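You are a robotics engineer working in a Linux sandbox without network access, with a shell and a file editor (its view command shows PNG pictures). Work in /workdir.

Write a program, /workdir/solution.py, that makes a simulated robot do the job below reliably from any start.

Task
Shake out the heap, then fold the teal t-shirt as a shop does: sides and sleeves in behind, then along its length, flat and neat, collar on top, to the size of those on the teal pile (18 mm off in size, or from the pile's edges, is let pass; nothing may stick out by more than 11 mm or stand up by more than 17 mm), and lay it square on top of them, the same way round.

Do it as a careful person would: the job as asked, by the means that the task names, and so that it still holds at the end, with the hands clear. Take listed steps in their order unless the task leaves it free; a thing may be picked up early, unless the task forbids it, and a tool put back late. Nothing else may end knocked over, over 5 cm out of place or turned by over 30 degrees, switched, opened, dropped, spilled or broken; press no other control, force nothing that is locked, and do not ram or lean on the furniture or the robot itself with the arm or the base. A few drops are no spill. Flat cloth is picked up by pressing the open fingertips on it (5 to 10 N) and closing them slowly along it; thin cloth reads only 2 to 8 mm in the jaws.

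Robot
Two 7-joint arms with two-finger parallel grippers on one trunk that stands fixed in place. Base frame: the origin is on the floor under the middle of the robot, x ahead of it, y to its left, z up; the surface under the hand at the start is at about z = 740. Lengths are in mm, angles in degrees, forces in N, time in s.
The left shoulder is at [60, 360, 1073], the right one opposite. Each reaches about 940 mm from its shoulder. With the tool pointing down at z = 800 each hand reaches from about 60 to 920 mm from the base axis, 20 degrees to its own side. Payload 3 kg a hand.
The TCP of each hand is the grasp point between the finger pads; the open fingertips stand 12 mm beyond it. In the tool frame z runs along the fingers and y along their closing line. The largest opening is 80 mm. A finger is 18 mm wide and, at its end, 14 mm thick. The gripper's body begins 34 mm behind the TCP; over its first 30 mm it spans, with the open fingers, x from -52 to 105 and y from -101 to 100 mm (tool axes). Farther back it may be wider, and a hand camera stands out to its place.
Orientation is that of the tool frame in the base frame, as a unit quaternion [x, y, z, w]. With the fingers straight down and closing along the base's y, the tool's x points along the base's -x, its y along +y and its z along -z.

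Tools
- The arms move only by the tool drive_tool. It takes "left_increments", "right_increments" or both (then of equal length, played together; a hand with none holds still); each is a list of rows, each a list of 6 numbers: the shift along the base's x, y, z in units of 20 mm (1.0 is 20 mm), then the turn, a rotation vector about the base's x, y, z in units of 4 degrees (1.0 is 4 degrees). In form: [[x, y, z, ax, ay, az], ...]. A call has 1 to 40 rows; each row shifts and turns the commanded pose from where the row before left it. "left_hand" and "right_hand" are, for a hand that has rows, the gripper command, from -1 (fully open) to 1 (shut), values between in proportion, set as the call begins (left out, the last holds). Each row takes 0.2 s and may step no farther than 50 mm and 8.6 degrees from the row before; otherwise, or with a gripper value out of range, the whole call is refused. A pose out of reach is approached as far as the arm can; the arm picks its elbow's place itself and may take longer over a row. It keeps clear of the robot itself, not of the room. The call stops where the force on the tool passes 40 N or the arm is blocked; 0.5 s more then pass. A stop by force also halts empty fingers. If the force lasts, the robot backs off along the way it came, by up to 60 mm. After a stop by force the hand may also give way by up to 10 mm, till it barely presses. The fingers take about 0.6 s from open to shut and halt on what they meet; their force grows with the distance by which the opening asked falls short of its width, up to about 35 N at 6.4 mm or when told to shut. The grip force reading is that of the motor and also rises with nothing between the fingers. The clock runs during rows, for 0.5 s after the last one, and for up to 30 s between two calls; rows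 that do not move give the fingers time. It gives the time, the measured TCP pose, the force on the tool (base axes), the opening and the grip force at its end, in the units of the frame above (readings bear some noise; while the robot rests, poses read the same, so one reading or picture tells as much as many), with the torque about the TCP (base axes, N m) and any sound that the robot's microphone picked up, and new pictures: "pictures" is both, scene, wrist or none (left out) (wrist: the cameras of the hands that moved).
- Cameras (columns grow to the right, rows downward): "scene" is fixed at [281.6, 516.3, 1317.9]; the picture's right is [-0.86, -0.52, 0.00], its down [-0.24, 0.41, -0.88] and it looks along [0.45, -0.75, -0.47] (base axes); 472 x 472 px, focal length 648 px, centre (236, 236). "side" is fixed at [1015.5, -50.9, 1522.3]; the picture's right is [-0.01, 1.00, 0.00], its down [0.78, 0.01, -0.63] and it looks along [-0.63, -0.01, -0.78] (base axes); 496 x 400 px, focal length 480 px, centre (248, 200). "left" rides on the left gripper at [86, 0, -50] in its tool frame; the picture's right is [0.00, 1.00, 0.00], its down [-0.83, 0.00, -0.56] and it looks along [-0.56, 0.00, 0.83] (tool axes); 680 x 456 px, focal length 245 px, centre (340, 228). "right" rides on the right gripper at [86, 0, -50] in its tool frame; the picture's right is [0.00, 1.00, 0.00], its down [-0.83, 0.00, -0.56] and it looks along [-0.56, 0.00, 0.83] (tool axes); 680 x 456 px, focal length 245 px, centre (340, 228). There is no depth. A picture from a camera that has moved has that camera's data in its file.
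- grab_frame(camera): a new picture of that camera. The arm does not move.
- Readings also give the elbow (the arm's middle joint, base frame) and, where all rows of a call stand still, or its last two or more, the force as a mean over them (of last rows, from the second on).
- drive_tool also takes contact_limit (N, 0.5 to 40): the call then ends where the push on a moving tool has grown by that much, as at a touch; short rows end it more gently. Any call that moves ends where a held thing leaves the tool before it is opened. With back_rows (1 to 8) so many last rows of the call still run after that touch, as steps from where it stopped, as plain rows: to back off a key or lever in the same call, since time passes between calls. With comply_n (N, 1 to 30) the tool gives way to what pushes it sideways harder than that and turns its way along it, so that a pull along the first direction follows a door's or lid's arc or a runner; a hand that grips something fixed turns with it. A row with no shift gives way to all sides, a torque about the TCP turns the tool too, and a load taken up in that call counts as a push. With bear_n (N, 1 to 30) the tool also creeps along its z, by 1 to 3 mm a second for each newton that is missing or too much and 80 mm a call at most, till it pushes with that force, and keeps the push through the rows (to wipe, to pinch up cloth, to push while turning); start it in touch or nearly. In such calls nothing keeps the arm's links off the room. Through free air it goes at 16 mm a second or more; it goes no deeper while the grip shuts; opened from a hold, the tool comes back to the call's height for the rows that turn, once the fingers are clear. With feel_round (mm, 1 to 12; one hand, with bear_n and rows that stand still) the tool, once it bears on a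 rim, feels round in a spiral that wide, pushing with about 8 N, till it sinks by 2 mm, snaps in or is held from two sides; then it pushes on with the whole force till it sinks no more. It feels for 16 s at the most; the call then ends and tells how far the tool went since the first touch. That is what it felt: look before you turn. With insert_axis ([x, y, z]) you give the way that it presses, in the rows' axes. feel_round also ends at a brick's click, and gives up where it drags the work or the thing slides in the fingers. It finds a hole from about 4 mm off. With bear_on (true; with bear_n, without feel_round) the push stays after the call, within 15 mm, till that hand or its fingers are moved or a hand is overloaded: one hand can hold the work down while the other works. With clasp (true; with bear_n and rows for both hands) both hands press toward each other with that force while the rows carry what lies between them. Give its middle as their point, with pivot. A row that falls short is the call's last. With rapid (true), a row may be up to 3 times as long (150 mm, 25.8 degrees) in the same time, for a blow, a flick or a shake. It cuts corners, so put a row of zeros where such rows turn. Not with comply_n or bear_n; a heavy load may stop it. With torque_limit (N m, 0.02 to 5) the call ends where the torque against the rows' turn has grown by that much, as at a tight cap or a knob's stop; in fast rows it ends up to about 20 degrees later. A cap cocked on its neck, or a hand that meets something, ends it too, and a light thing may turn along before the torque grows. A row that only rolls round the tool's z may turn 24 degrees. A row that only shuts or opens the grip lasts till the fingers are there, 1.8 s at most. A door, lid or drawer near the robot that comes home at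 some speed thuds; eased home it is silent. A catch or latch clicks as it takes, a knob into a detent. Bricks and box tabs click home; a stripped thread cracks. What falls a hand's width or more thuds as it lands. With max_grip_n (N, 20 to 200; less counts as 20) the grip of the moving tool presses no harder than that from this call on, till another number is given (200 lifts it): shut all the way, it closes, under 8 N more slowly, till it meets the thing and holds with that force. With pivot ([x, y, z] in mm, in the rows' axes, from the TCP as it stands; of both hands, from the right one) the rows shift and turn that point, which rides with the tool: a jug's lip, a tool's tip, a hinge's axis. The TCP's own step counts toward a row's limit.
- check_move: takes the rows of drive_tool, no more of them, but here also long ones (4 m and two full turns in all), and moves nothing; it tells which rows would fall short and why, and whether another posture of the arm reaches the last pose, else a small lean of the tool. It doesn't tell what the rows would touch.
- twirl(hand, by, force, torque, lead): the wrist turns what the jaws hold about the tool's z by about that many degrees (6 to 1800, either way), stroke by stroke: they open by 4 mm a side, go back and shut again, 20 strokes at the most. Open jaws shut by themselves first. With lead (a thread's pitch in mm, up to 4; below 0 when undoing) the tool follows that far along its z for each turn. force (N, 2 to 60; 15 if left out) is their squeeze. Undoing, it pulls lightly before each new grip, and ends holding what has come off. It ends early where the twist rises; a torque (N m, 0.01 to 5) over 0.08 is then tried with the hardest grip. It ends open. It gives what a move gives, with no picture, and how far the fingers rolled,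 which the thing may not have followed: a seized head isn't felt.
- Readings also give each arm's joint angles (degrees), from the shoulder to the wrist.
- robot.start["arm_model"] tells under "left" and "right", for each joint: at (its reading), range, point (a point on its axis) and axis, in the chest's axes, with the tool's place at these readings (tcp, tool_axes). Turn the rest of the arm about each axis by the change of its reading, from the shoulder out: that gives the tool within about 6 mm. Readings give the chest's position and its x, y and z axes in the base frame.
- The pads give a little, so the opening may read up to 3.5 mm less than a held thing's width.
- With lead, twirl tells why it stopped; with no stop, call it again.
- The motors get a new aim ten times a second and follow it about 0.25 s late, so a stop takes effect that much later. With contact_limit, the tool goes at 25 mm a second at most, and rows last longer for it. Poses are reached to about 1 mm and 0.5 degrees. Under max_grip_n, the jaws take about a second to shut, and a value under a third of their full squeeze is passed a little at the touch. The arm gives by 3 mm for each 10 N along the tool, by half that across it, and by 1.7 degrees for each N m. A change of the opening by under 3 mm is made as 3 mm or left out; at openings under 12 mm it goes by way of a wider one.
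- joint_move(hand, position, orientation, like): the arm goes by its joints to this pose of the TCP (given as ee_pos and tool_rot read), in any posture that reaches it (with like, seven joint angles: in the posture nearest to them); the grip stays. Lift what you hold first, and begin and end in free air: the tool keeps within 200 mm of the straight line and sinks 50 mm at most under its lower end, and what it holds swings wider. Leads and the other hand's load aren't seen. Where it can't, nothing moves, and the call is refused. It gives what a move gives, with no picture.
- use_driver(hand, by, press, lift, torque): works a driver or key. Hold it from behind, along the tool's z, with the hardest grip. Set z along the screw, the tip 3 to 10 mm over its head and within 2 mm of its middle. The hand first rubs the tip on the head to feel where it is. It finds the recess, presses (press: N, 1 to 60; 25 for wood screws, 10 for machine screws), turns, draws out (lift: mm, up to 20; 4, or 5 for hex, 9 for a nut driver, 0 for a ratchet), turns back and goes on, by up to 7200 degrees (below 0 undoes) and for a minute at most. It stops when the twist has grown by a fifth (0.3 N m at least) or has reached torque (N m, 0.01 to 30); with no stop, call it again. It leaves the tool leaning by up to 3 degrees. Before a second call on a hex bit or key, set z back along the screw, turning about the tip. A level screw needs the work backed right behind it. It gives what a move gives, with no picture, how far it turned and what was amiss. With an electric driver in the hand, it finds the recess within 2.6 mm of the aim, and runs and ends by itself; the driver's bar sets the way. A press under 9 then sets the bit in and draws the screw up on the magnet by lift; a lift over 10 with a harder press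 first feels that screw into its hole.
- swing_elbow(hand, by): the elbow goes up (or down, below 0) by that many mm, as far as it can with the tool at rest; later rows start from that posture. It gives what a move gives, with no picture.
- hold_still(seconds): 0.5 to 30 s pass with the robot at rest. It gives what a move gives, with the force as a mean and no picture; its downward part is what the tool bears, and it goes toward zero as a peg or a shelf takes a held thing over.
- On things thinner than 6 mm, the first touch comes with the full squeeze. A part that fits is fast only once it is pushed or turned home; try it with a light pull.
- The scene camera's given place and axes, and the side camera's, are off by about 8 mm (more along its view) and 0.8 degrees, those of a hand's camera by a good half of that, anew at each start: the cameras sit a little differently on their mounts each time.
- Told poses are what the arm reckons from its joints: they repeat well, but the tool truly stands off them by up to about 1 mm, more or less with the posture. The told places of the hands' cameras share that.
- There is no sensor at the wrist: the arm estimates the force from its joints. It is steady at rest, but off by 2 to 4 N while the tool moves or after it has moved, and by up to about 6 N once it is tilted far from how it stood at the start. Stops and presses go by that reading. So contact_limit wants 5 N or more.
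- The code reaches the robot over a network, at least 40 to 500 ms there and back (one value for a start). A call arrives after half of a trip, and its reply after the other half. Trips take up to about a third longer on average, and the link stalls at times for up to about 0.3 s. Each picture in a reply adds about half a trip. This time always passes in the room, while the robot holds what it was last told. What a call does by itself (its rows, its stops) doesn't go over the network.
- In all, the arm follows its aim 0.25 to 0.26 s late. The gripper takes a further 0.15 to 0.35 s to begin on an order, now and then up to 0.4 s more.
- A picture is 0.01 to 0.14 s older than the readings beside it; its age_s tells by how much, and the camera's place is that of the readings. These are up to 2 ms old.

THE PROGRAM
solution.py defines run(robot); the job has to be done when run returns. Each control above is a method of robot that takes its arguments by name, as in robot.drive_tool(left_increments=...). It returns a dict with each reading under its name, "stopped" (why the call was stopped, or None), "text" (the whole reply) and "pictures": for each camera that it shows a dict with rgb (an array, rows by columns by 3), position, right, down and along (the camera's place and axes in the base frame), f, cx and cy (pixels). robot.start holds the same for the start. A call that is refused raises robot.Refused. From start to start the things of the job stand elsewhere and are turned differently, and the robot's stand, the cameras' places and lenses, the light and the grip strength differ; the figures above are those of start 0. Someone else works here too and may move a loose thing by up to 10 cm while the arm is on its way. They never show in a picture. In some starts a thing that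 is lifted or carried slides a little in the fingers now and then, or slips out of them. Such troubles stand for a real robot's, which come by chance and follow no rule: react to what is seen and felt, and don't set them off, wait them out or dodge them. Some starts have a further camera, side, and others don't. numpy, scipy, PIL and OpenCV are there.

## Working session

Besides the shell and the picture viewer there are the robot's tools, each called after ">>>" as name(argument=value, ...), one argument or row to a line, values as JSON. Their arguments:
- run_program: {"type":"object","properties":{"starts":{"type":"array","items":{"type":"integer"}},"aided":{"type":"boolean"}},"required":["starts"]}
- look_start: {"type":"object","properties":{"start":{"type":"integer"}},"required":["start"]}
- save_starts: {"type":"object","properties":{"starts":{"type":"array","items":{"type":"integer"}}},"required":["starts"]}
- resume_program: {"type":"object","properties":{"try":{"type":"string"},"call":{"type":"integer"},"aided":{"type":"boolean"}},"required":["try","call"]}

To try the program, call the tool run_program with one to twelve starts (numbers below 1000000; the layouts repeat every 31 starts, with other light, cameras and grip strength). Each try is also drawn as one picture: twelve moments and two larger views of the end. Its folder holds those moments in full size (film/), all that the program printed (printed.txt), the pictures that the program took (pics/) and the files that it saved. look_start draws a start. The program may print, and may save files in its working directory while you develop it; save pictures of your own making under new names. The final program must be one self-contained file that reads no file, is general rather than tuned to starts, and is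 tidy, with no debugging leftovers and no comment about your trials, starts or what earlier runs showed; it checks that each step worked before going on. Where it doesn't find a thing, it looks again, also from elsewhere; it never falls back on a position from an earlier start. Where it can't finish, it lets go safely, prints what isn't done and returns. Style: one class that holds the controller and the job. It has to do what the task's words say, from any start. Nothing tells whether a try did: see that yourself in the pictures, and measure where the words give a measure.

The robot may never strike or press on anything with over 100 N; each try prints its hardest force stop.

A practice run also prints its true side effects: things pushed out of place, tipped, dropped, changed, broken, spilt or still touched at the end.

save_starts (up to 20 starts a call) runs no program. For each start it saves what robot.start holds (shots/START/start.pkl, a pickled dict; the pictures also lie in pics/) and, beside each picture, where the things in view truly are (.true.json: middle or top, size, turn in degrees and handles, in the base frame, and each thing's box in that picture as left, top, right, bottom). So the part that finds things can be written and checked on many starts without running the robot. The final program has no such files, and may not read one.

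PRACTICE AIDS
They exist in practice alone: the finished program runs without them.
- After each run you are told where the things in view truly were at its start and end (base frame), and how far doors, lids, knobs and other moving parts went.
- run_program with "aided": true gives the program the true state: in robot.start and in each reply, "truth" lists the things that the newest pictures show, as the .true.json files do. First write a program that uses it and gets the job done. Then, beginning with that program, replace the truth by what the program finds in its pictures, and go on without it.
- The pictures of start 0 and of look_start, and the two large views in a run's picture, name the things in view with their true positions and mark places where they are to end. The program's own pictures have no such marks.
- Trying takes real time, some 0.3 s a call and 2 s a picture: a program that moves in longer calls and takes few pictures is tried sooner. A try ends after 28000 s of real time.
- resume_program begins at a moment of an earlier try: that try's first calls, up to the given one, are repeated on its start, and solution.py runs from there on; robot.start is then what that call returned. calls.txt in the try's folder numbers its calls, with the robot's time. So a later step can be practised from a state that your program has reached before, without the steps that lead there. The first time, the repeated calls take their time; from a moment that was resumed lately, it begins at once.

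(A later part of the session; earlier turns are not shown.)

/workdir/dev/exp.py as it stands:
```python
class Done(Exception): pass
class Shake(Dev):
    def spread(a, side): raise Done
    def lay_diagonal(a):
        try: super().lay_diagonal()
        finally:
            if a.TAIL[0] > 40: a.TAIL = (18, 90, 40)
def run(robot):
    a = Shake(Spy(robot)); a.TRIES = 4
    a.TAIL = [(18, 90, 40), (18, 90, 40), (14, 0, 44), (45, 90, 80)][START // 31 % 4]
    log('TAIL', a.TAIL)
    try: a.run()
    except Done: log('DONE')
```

```bash
cd /workdir && ls dev && wc -l dev/core.py dev/arm.py dev/job.py dev/log.py dev/exp.py && cat dev/job.py
```

```text
__pycache__
arm.py
arm_014.py
arm_029.py
build.sh
chain.py
core.py
core_029.py
dry.py
exp.py
exp_014.py
exp_024.py
exp_026.py
exp_030.py
exp_031.py
exp_032.py
exp_033.py
exp_034.py
exp_036.py
exp_full.py
hmap.py
job.py
job_008.py
job_010.py
job_012.py
job_013.py
job_014.py
job_029.py
job_034.py
kin.py
lib.py
log.py
mont.py
multi.py
snaps.py
t_cal.py
t_fit.py
t_hover.py
t_part.py
t_pile.py
tails.py
top.py
tops.py
  323 dev/core.py
  132 dev/arm.py
  480 dev/job.py
   97 dev/log.py
   13 dev/exp.py
 1045 total

    # ---- hands on cloth ----

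    def touching(self, hand, point, yaw):
        """The pose in which both fingertips touch the table at a point, leaned as far as the reach asks."""
        camera = ray(yaw + 180)
        out = camera @ self.outward(hand, point)
        way = np.sign(out) * camera
        for lean in range(int(min(32 if out > 0 else 15, 7 + 30 * abs(out))) + 1):
            sin, cos = np.sin(np.radians(lean)), np.cos(np.radians(lean))
            pose = np.r_[np.asarray(point) - 12 * sin * way, self.table_z + 12 * cos + 6 * sin, yaw, lean * way]
            if 236 < self.stretch(hand, pose) < 711:
                return pose
        return None

    def grip_pose(self, hand, point, closing, slack):
        """A touching pose that closes along a heading, give or take a slack; None if out of reach."""
        azimuth = heading(self.outward(hand, point))
        side = 1 if hand == "right" else -1
        for off in sorted(np.arange(-slack, slack + 1, 5), key=abs):
            pose = self.touching(hand, point, azimuth + side * ((side * (closing + off - 90 - azimuth) - 22) % 180 + 22))
            if pose is not None:
                return pose
        return None

    def holding(self, *hands):
        return all(0.9 < self.read[h + "_width"] < 25 for h in hands)

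    def pinch(self, poses, opening, thick=3.0, force=7):
        """Presses the open fingertips on the cloth and closes them."""
        require(all(p is not None for p in poses.values()), "the cloth lies out of reach")
        grip = {h: opening for h in poses}
        if any(self.aim[h][2] < p[2] + 110 for h, p in poses.items()):
            self.glide({h: self.moved(h, max(p[2] + 110 - self.aim[h][2], 0)) for h, p in poses.items()}, grip=grip)
        if not self.glide({h: [p + 90 * UP, p + (thick + 25) * UP] for h, p in poses.items()}, (90, 35), grip, 1, True):
            self.travel({h: p + 90 * UP for h, p in poses.items()}, grip)
        require(self.glide({h: p + thick * UP for h, p in poses.items()}, 13), "a hand did not get to the cloth")
        still, shut = {h: [[0] * 6] for h in poses}, {h: 0 for h in poses}
        if self.drive(still, shut, bear_n=force)["stopped"]:
            for _ in range(3):
                if not self.drive(still, shut)["stopped"]:
                    break
            force = 0
        for h in poses:
            self.aim[h] = self.measured(h, self.aim[h][3]) - 0.3 * force * UP
        require(self.holding(*poses), "a pinch came up empty")

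    def carry(self, paths, *pace, **options):
        """Moves hands that hold the cloth."""
        arrived = self.glide(paths, *pace, **options)
        require(self.holding(*paths), "the cloth slipped out of a hand")
        require(arrived, "an arm was stopped on its way")

    def shake(self, hands, times):
        self.carry({h: [self.moved(h, -self.SHAKE), self.aim[h]] * times for h in hands}, 130, rapid=True)

    def let_go(self, hands, opening, rise=90):
        self.drive({h: [[0] * 6] for h in hands}, {h: opening for h in hands})
        self.glide({h: self.moved(h, rise) for h in hands}, 45)

    def withdraw(self, hands):
        """Takes empty hands away from each other, then out to their sides."""
        for h in hands:
            apart = (self.aim[h] - self.aim[HANDS[h == "left"]])[:2]
            if np.linalg.norm(apart) < 280:
                self.glide({h: self.aim[h] + np.r_[70 * unit(apart), 40, 0, 0, 0]}, 30)
        for h in sorted(hands, reverse=True):
            self.swing(h, self.park(h))

    def put_down(self):
        """Lays what is still held on the table, and takes both hands away."""
        last = [h for h in HANDS if self.holding(h) and self.aim[h][2] > self.table_z + 45][:1]
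        others = [h for h in HANDS if h not in last]
        self.let_go(others, 70, 100)
        self.withdraw(others)
        for h in last:
            first, end = (150, 380) if h == "left" else (280, 30)
            self.glide({h: [np.r_[self.aim[h][:2], self.table_z + 520, self.aim[h][3], 0, 0],
                            np.r_[self.at(self.line, self.start + first, 480), self.aim[h][3], 0, 0],
                            np.r_[self.at(self.line, self.start + end, 30), self.aim[h][3], 0, 0]]})
            self.middle = self.at(self.line, self.start + 200)
            self.let_go([h], 70, 120)
            self.withdraw([h])

    # ---- looking ----

    def camera(self, hand):
        return corrected(self.read["pictures"][hand], self.mount[hand])

    @staticmethod
    def park(hand):
        side = 1 if hand == "left" else -1
        return np.array([500, side * 400, 1020, -side * 130, 0, 0], float)

    def overhead(self, hand, point, height):
        """The pose that puts a hand's camera above a point, looking down."""
        azimuth = heading(self.outward(hand, point))
        yaw = np.clip(-180, azimuth - 200, azimuth - 150) if hand == "left" else np.clip(180, azimuth + 150, azimuth + 200)
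        way = ray(yaw + 180)
        return np.r_[np.asarray(point) - 75 * way, self.table_z + height - 88, yaw, 34 * way]

    def look(self, hand, point, height, z=4, park=True):
        poses = {hand: self.overhead(hand, point, height)}
        if park:
            other = HANDS[hand == "left"]
            poses[other] = self.park(other)
        self.travel(poses, {h: 80 for h in poses}, "wrist")
        self.view = TopView(self.camera(hand), self.table_z + z, point)
        return self.view

    def see_pile(self, z=30):
        """Finds the top shirt of the pile from above, looking from several places if need be."""
        first = np.array([620, -260]) if self.pile is None else self.pile[:2]
        for shift in ((0, 0), (-60, 120), (-60, -140), (90, 0)):
            found = find_pile(self.look("right", first + shift, 470, z))
            if found:
                self.pile, self.pile_size = found
                return True
        return False

    def shirt_outline(self, view):
        """The outline of the teal cloth that is not the pile, or None."""
        corners = place(self.pile, box(*(self.pile_size + 36)))
        eye = view.cam["position"]
        shadow = [eye[:2] + (corners - eye[:2]) * (eye[2] - view.z) / (eye[2] - z) for z in (self.table_z, self.pile_z)]
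        hull = cv2.convexHull(np.vstack(shadow).astype("f4"))[:, 0]
        found = view.outlines(view.teal & (1 - view.fill(hull)), 9000)
        return found[0] if found else None

    def survey(self):
        """Calibrates the hand cameras, and finds the pile, the heap and the table's edge."""
        shots = []
        for left, right in (([560, 250, 1200, 0, -12, 0], [540, -250, 1200, 0, -12, 0]),
                            ([600, 200, 1180, -90, 0, 15], [600, -200, 1180, 90, 0, -15]),
                            ([640, 130, 1000, -180, 20, -15], [600, -220, 1000, 175, 20, 0]),
                            ([600, 200, 1200, -180, 30, 0], [560, -220, 1200, 175, 30, 0])):
            self.travel({"left": np.array(left), "right": np.array(right)}, pictures="wrist")
            shots += [(h, self.read["pictures"][h]) for h in HANDS]
        self.mount = calibrate(shots, self.table_z, (650, -50))
        cams = [corrected(cam, self.mount[h]) for h, cam in shots]
        require(self.see_pile(), "the pile is not in sight")
        outlines = (self.shirt_outline(TopView(cam, self.table_z + 10, (650, 0))) for cam in cams[::-2] + cams[-2::-2])
        self.middle = next((outline.mean(0) for outline in outlines if outline is not None), self.pile[:2])
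        self.edge = find_table([TopView(c, self.table_z, (600, 50), 600, 4) for c in cams[:4] + cams[6:]], self.middle)

    def see_shirt(self, model, point, height, park=True):
        """Fits a model edge to the shirt; gives the share of it that fits."""
        view = self.look("left", point, height, park=park)
        self.outline = self.shirt_outline(view)
        require(self.outline is not None, "the shirt is not where it was laid")
        self.model, self.middle = model, self.outline.mean(0)
        self.frame, miss = match(model, self.outline)
        self.face_up = any(encloses(self.outline, middle) for _, middle in view.prints())
        return np.mean(miss < 10)

    def spot(self, point, within=130):
        """Where a point of the pattern lies, going by the part of the outline round it; also the heading there."""
        weights = np.exp(-(np.linalg.norm(self.model[0] - point, axis=1) / within) ** 2) + 0.004
        frame = settle(self.model, self.outline, self.frame, (30, 20, 12, 8, 8), weights)[0]
        return place(frame, point), frame[2]

    def side_line(self, v):
        """The frame of the straight line through a folded side."""
        p = local(self.frame, trace(self.outline, 3.0)[0])
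        p = p[(abs(p[:, 1] - v) < 45) & (p[:, 0] > 60) & (p[:, 0] < 450)]
        slope, offset = np.polyfit(p[:, 0], p[:, 1], 1)
        return np.r_[place(self.frame, (0, offset)), self.frame[2] + np.degrees(np.arctan(slope))]

    # ---- shaking out ----

    def at(self, depth, side, z=None):
        """A place given by its depth from the table's edge and its way along that edge."""
        p = place(self.edge, (depth, side))
        return p if z is None else np.r_[p, self.table_z + z]

    def plan(self):
        self.near = self.edge[:2] @ ray(self.edge[2])
        pile_side = local(self.edge, place(self.pile, box(*self.pile_size)))[:, 1].max()
        self.hem_side = max(pile_side + 55, -130)
        self.depth = max(200, 600 - self.near)
        self.line = self.depth - 50
        self.start = max(self.hem_side + 110, 30)
        self.work = np.r_[self.at(np.clip(285, 560 - self.near, 675 - self.near), self.hem_side + 478), self.edge[2] - 90]
        self.strip = np.r_[self.at(max(14, self.NEAR - self.near) + CREASE, max(pile_side + 38, -130) + 478), self.edge[2] - 90]

    def take_from_pile(self):
        pose = self.grip_pose("right", place(self.pile, (50, -40)), self.pile[2], 90)
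        self.laid = False
        self.pinch({"right": pose if pose is None else pose + (self.pile_z - self.table_z) * UP}, 80, 22)
        self.put_down()

    def take_corner(self):
        """Pinches the shirt with the left hand: by a shoulder if one lies open, else by the clearest corner."""
        for point, height in ((self.middle, 400), (place(self.work, (240, 0)), 560), (self.pile[:2] + (0, 150), 560)):
            outline = self.shirt_outline(self.look("left", point, height, z=8))
            if outline is not None:
                break
        self.laid = outline is None
        require(not self.laid, "the shirt is not in sight on the table")
        self.middle = outline.mean(0)
        grips = []
        for side in (1, -1):
            frame, miss = match(sleeve(side), outline)
            if np.mean(miss < 8) > 0.84:
                grips.append((place(frame, (64, 143 * side)), frame[2] + 59 * side, 50))
        if self.last_corner is not None:
            points, normals = trace(outline, 12.0)
            i = np.argmin(abs(np.linalg.norm(points - self.last_corner, axis=1) - 110)
                          + 999 * (normals @ ray(self.edge[2]) < 0.2))
            grips.append((points[i] - 18 * normals[i], heading(normals[i]) + 90, 50))
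        shoulders = len(grips)
        frame, miss = match(part(HALF[-1], 150), outline)
        if np.mean(miss < 8) > 0.84:
            grips.append((place(frame, (462, 154)), frame[2] - 45, 50))
        grips += [(tip - 22 * way, heading(way) + 90, 80) for _, tip, way in tips(outline)]
        self.last_corner = None
        for rank, (point, closing, opening) in enumerate(grips):
            pose = self.grip_pose("left", point, closing, 30)
            if pose is not None and local(self.edge, point)[0] > 15 and np.linalg.norm(point - self.missed) > 30:
                break
        self.missed = point
        self.pinch({"left": pose}, opening)
        self.missed = np.zeros(2)
        return rank >= shoulders

    def lay_diagonal(self):
        """Shakes the shirt out by one corner, takes the corner that hangs lowest too, and lays it down by both."""
        yaw, line, start = np.clip(self.aim["left"][3], -150, -40), self.line, self.start
        self.carry({"left": [self.moved("left", 150), np.r_[self.at(line, start - 20, 575), yaw, 0, 0]]}, 70, rapid=True)
        self.shake(["left"], 2)
        self.carry({"left": np.r_[self.at(line, start + 500, 60), yaw, 0, 0]})
        outline = self.shirt_outline(self.look("right", self.at(line, start + 70), 330, park=False))
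        require(outline is not None, "the shirt's tail is not in sight")
        self.middle = outline.mean(0)
        tip = outline[np.argmax(np.linalg.norm(outline - self.aim["left"][:2], axis=1))]
        way = unit(tip - outline[np.linalg.norm(outline - tip, axis=1) < 45].mean(0))
        require(np.linalg.norm(tip - self.aim["left"][:2]) > 300, "the shirt did not fall open")
        self.pinch({"right": self.grip_pose("right", tip - self.TAIL[0] * way, heading(way) + self.TAIL[1], 45)}, self.TAIL[2])
        span = min(np.linalg.norm(self.aim["left"][:2] - self.aim["right"][:2]) + 55, 490)
        sides = {"right": self.hem_side + 10, "left": self.hem_side + 10 + span}
        end = self.depth - 150

        def pose(h, depth, z, slack=0):
            return np.r_[self.at(depth, sides[h] - (slack if h == "left" else 0), z), self.aim[h][3], 0, 0]

        self.carry({h: [self.moved(h, 90), pose(h, line + 50, 440)] for h in HANDS}, 60, rapid=True)
        self.shake(HANDS, 2)
        self.carry({h: [pose(h, min(end + 370, 850 - self.near), 350), pose(h, end + 30, 40), pose(h, end, 22, 15)]
                    for h in HANDS})
        self.let_go(["left"], 70)

    def lay(self, ends, way, height, tension, shakes=0, lead=0):
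        """Lifts what the hands hold, and lays it down in a direction until they stand at their ends (x, y, yaw)."""
        middle = np.mean([end[:2] for end in ends.values()], axis=0)

        def pose(h, back, z, pull):
            p = ends[h][:2] + unit(ends[h][:2] - middle) * pull / 2
            return np.r_[p - back * way, self.table_z + z, ends[h][2], 0, 0]

        run = height - 8 + lead
        self.carry({h: [self.moved(h, 25), pose(h, run, height + 30 * bool(shakes), tension)] for h in HANDS},
                   (25, 48), rest=0 if shakes else 3)
        if shakes:
            self.shake(HANDS, shakes)
        self.carry({h: [pose(h, run * 0.4 + 8, height * 0.4 + 13, tension), pose(h, 22, 30, tension), pose(h, 14, 22, 0)]
                    for h in HANDS}, (42, 30, 14))

    def spread(self, side):
        """Takes shoulder and hem of one side, shakes the shirt and lays that side down last, farthest away."""
        held = {"left": np.array([60, 128]), "right": np.array([462, 158])}
        self.pinch({h: self.grip_pose(h, self.spot(held[h] * [1, side])[0], self.frame[2] + 90, 90)
                    for h in HANDS if not self.holding(h)}, 44)
        turn = wrapped(self.work[2] - self.frame[2])
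        ends = {h: np.r_[place(self.work, held[h]), self.aim[h][3] + turn] for h in HANDS}
        self.carry({h: self.moved(h, 95) for h in HANDS})
        self.lay(ends, across(ray(self.work[2])), 420, 14, 2, 25)
        self.let_go(HANDS, 50)
        require(self.see_shirt(trace(pattern()), place(self.work, (240, 0)), 520) > 0.42
                and abs(wrapped(self.frame[2] - self.work[2])) < 30, "the shirt does not lie flat")

    def shake_out(self):
        by_corner = self.take_corner()
        self.lay_diagonal()
        self.last_corner = self.aim["left"][:2] if by_corner else None
        require(self.see_shirt(sleeve(1), self.at(self.depth, self.hem_side + 280), 520, park=False) > 0.85
                and np.linalg.norm(local(self.frame, self.aim["right"][:2]) - (462, 158)) < 80,
                "the hands did not hold a sleeve and the hem")
        self.last_corner = None
        self.spread(1)
        if not self.face_up:
            self.spread(-1)
            require(self.face_up, "the shirt does not lie face up")

    # ---- folding ----

    def fold_near_side(self):
        held = {"left": (46, -CREASE), "right": (464, -CREASE)}
        spots = {h: self.spot(held[h]) for h in HANDS}
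        self.pinch({h: self.grip_pose(h, point, turn + 90, 20) for h, (point, turn) in spots.items()}, 44)
        ends = {h: np.r_[place(self.strip, held[h]), self.aim[h][3] + wrapped(self.strip[2] - spots[h][1])] for h in HANDS}
        self.lay(ends, -across(ray(self.strip[2])), 385, 20, 1, 30)
        self.let_go(HANDS, 34, 70)
        require(self.see_shirt(trace(pattern(CREASE)), place(self.strip, (240, 0)), 470) > 0.8 and self.face_up,
                "the first side did not fold in cleanly")

    def fold_far_side(self):
        line = self.side_line(-CREASE)
        points = {h: place(line, (local(line, self.spot((u, CREASE))[0])[0], 2 * CREASE)) for h, u in zip(HANDS, (46, 464))}
        way = across(ray(line[2]))
        self.pinch({h: self.grip_pose(h, points[h], heading(way), 20) for h in HANDS}, 44)
        self.lay({h: np.r_[points[h], self.aim[h][3]] for h in HANDS}, way, 191, 20)
        self.let_go(HANDS, 34, 70)

    def pair(self, frame, half, z, roll=0, pitch=0):
        """Both hands to either side of a frame's axis, leaned inward, and leaned so that they reach and have room."""
        points = dict(zip(HANDS, place(frame, [(0, half), (0, -half)])))
        axes = np.r_[0, 0, frame[2]]
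        lean, out = np.array([pitch, -roll], float), local(axes, self.outward("left", points["left"]))
        while np.linalg.norm(lean) < 66 and self.stretch("left", np.r_[points["left"], z, 0, place(axes, lean)]) > 711:
            lean += 0.5 * unit(75 * out - lean)
        leans = dict(zip(HANDS, place(axes, [lean, lean * [1, -1]])))
        aside = ray(heading(self.outward("right", points["right"])) + self.aside)
        gap = (points["left"] - points["right"] - 3.5 * (leans["left"] - leans["right"])) @ aside
        leans["left"] -= min(max(self.room - gap, 0) / 3.5, 45) * aside
        return {h: leaned(points[h], z, frame[2] + turn, leans[h]) for h, turn in zip(HANDS, (-90, 90))}

    def follow(self, steps, *pace, **options):
        """Carries the cloth with both hands close together, with more room between the wrists where they meet."""
        while True:
            poses = [self.pair(*step) for step in steps]
            arrived = self.glide({h: [p[h] for p in poses] for h in HANDS}, *pace, **options)
            require(self.holding(*HANDS), "the cloth slipped out of a hand")
            if arrived:
                return
            require(self.room < 300, "an arm was stopped on its way")
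            self.room += 25
            gone = np.argmin([np.linalg.norm((p["right"] - self.aim["right"])[:3]) for p in poses])
            steps, pace = steps[gone:], (30,)

    def take_middle(self):
        """Pinches both edges of the strip where it is to be folded; gives the frame there, heading to the collar."""
        self.withdraw(HANDS)
        require(self.see_shirt(trace(pattern(CREASE, CREASE)), place(self.strip, (240, 0)), 450) > 0.85 and self.face_up,
                "the second side did not fold in cleanly")
        axis = (self.side_line(-CREASE) + self.side_line(CREASE)) / 2
        p = local(axis, self.outline)
        u = (p[:, 0].min() + np.median(p[(p[:, 0] > p[:, 0].max() - 30) & (abs(p[:, 1]) < 80), 0])) / 2 - self.SHIFT
        v = p[abs(p[:, 0] - u) < 20, 1]
        frame, half = np.r_[place(axis, (u, (v.max() + v.min()) / 2)), wrapped(axis[2] + 180)], np.ptp(v) / 2 - self.INSET
        points = dict(zip(HANDS, place(frame, [(0, half), (0, -half)])))
        poses = {h: self.touching(h, points[h], frame[2] + turn) for h, turn in zip(HANDS, (-90, 90))}
        require(all(p is not None for p in poses.values()), "the strip lies out of reach")
        self.swing("left", self.eased("left", poses["left"] + 140 * UP))
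        self.pinch({"left": poses["left"]}, 76, 8, 9)
        tight = poses["right"] + np.r_[10 * unit(points["left"] - points["right"]), 0, 0, 0, 0]
        for self.room, self.aside in itertools.product((225, 250, 275, 300), (78, 100, 55)):
            aside = self.pair(frame, half, self.table_z + 52)["left"]
            if self.reaches({"left": [aside] * 3, "right": [self.aim["right"], tight + 90 * UP, tight]}):
                break
        self.carry({"left": [self.moved("left", 15), aside]}, 25)
        self.pinch({"right": poses["right"]}, 76, 8, 9)
        self.carry({"right": self.moved("right", 25)}, 25)
        return frame, half

    def over_pile(self, u, v=0):
        return np.r_[place(self.pile, (u, v)), self.pile[2]]

    def fold_onto_pile(self):
        """Lifts the strip by its middle, so that it folds in two, and lays it on the pile from the far end."""
        frame, half = self.take_middle()
        z, top, span, roll, pitch = self.table_z, self.pile_z, self.SPAN, self.ROLL, self.PITCH
        clear = frame + np.r_[60 * unit((600, 0) - frame[:2]), -8]
        beside = self.over_pile(20, 200)
        self.follow([(frame, half, z + 60), ((frame + clear) / 2, span + 10, z + 180, 12), (clear, span + 5, z + 290, roll)]
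                    + [(clear + (beside - clear) * share, span, top + 275, roll) for share in (0.33, 0.66, 1)]
                    + [(self.over_pile(TOUCH_DOWN), span, top + 275, roll)], 32, rest=3)
        self.room = 200
        self.follow([(self.over_pile(TOUCH_DOWN), span, top + 235, roll), (self.over_pile(-3), span, top + 112, roll, pitch / 2),
                     (self.over_pile(-81), span, top + 46, roll, pitch), (self.over_pile(-91), half, top + 30, 0, pitch)],
                    (42, 42, 30, 14))
        self.laid = True
        self.let_go(HANDS, 44, 80)
        self.withdraw(HANDS)

    # ---- at the pile ----

    def pressing(self, u, v):
        pose = self.touching("right", place(self.pile, (u, v)), self.pile[2] + 180)
        require(pose is not None, "the pile lies out of reach")
        return pose + (self.pile_z - self.table_z) * UP

    def shortfall(self, margin):
        """How far the pile must come for the left hand to reach over its far end."""
        hand = place(self.pile, (TOUCH_DOWN + margin, 60))
        for shift in range(0, 300, 5):
            point = hand - shift * ray(self.edge[2])
            if self.stretch("left", np.r_[point, self.pile_z + 240, 0, 64 * self.outward("left", point)]) < 712:
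                break
        return shift

    def draw_pile_near(self):
        """Finds the pile again and, if it is too far for the left hand, slides it nearer."""
        require(self.see_pile(), "the pile is not in sight")
        way = ray(self.edge[2])
        for _ in range(6):
            if self.shortfall(0) == 0:
                return
            before, pose = self.pile[:2], self.pressing(-15, 0)
            self.travel({"right": pose + 50 * UP}, {"right": 80})
            pressed = pose - 12 * UP
            end = pressed - np.r_[self.shortfall(12) * way, 0, 0, 0, 0]
            self.glide({"right": [pose + 3 * UP, pressed, end]}, (15, 4, 6))
            self.glide({"right": self.moved("right", 90)}, 30)
            require(self.see_pile(), "the pile is not in sight")
            self.drawn += (before - self.pile[:2]) @ way
        require(self.shortfall(-15) == 0, "the pile lies out of reach")

    def push_pile_back(self):
        """Pushes the pile by its lowest shirt to where it stood before it was drawn near."""
        for lean in (28, 22, 22, 16, 16):
            if self.drawn < 25:
                return
            before, way, axis = self.pile[:2].copy(), ray(self.edge[2]), ray(self.pile[2])
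            behind, end = (np.r_[point, self.table_z + 19, self.pile[2] + 180, lean * axis]
                           for point in (before - 150 * axis, before - 122 * axis + (self.drawn - 8) * way))
            self.swing("right", behind + 100 * UP)
            if self.glide({"right": behind}, 25, {"right": 80}) and abs(self.aim["right"][2] - behind[2]) < 3:
                any(self.glide({"right": end}, 10) for _ in range(6))
            back = self.aim["right"] - np.r_[30 * axis, 0, 0, 0, 0]
            self.glide({"right": [back, back + 110 * UP]}, 30)
            self.pile[:2] = before + self.drawn / 2 * way
            require(self.see_pile(30 + 20 * self.laid), "the pile is not in sight")
            self.drawn -= (self.pile[:2] - before) @ way
        require(self.drawn < 40, "the pile is not back in its place")

    def pat(self):
        path = [self.pressing(u, v) + dz * UP for u, v in self.PATS for dz in (42, 7, 7, 42)]
        self.travel({"right": path[0] + 30 * UP}, {"right": 80})
        self.glide({"right": path}, (45, 18, 18, 42) * (len(path) // 4))

    def check_stack(self):
        view = self.look("right", self.pile[:2], 430, z=52)
        self.outline = next((o for o in view.outlines(view.teal) if encloses(o, self.pile[:2])), None)
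        require(self.outline is not None, "the shirt is not on the pile")
        overhang = abs(local(self.pile, self.outline)).max(0) - self.pile_size / 2 - (11, 7)
        offsets = [np.linalg.norm(local(self.pile, middle) - (-39, 0)) for _, middle in view.prints(4000)]
        require(overhang.max() < 17 and min(offsets, default=99) < 20, "the shirt does not lie square on the pile")

    SHIFT, INSET, SPAN, PITCH, ROLL, SHAKE, TRIES = 11, 18, 60, 10, 17, 115, 8
    NEAR = 410
    TAIL = (18, 90, 40)
    PATS = ((55, 24), (55, -24), (0, -24), (0, 24), (-55, 24), (-55, -24), (-103, -24), (-103, 24))

    def attempt(self, again):
        if again:
            self.put_down()
        if self.edge is None:
            self.survey()
        elif self.laid:
            self.take_from_pile()
            self.see_pile()
        self.plan()
        self.shake_out()
        self.fold_near_side()
        self.fold_far_side()
        self.draw_pile_near()
        self.fold_onto_pile()
        self.pat()
        self.check_stack()

    def run(self):
        for count in range(self.TRIES):
            try:
                self.attempt(count > 0)
                break
            except (RuntimeError, self.robot.Refused) as trouble:
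                print(f"Setback: {trouble}.")
        else:
            print("Not done: the shirt does not lie folded on the pile.")
        self.push_pile_back()
```

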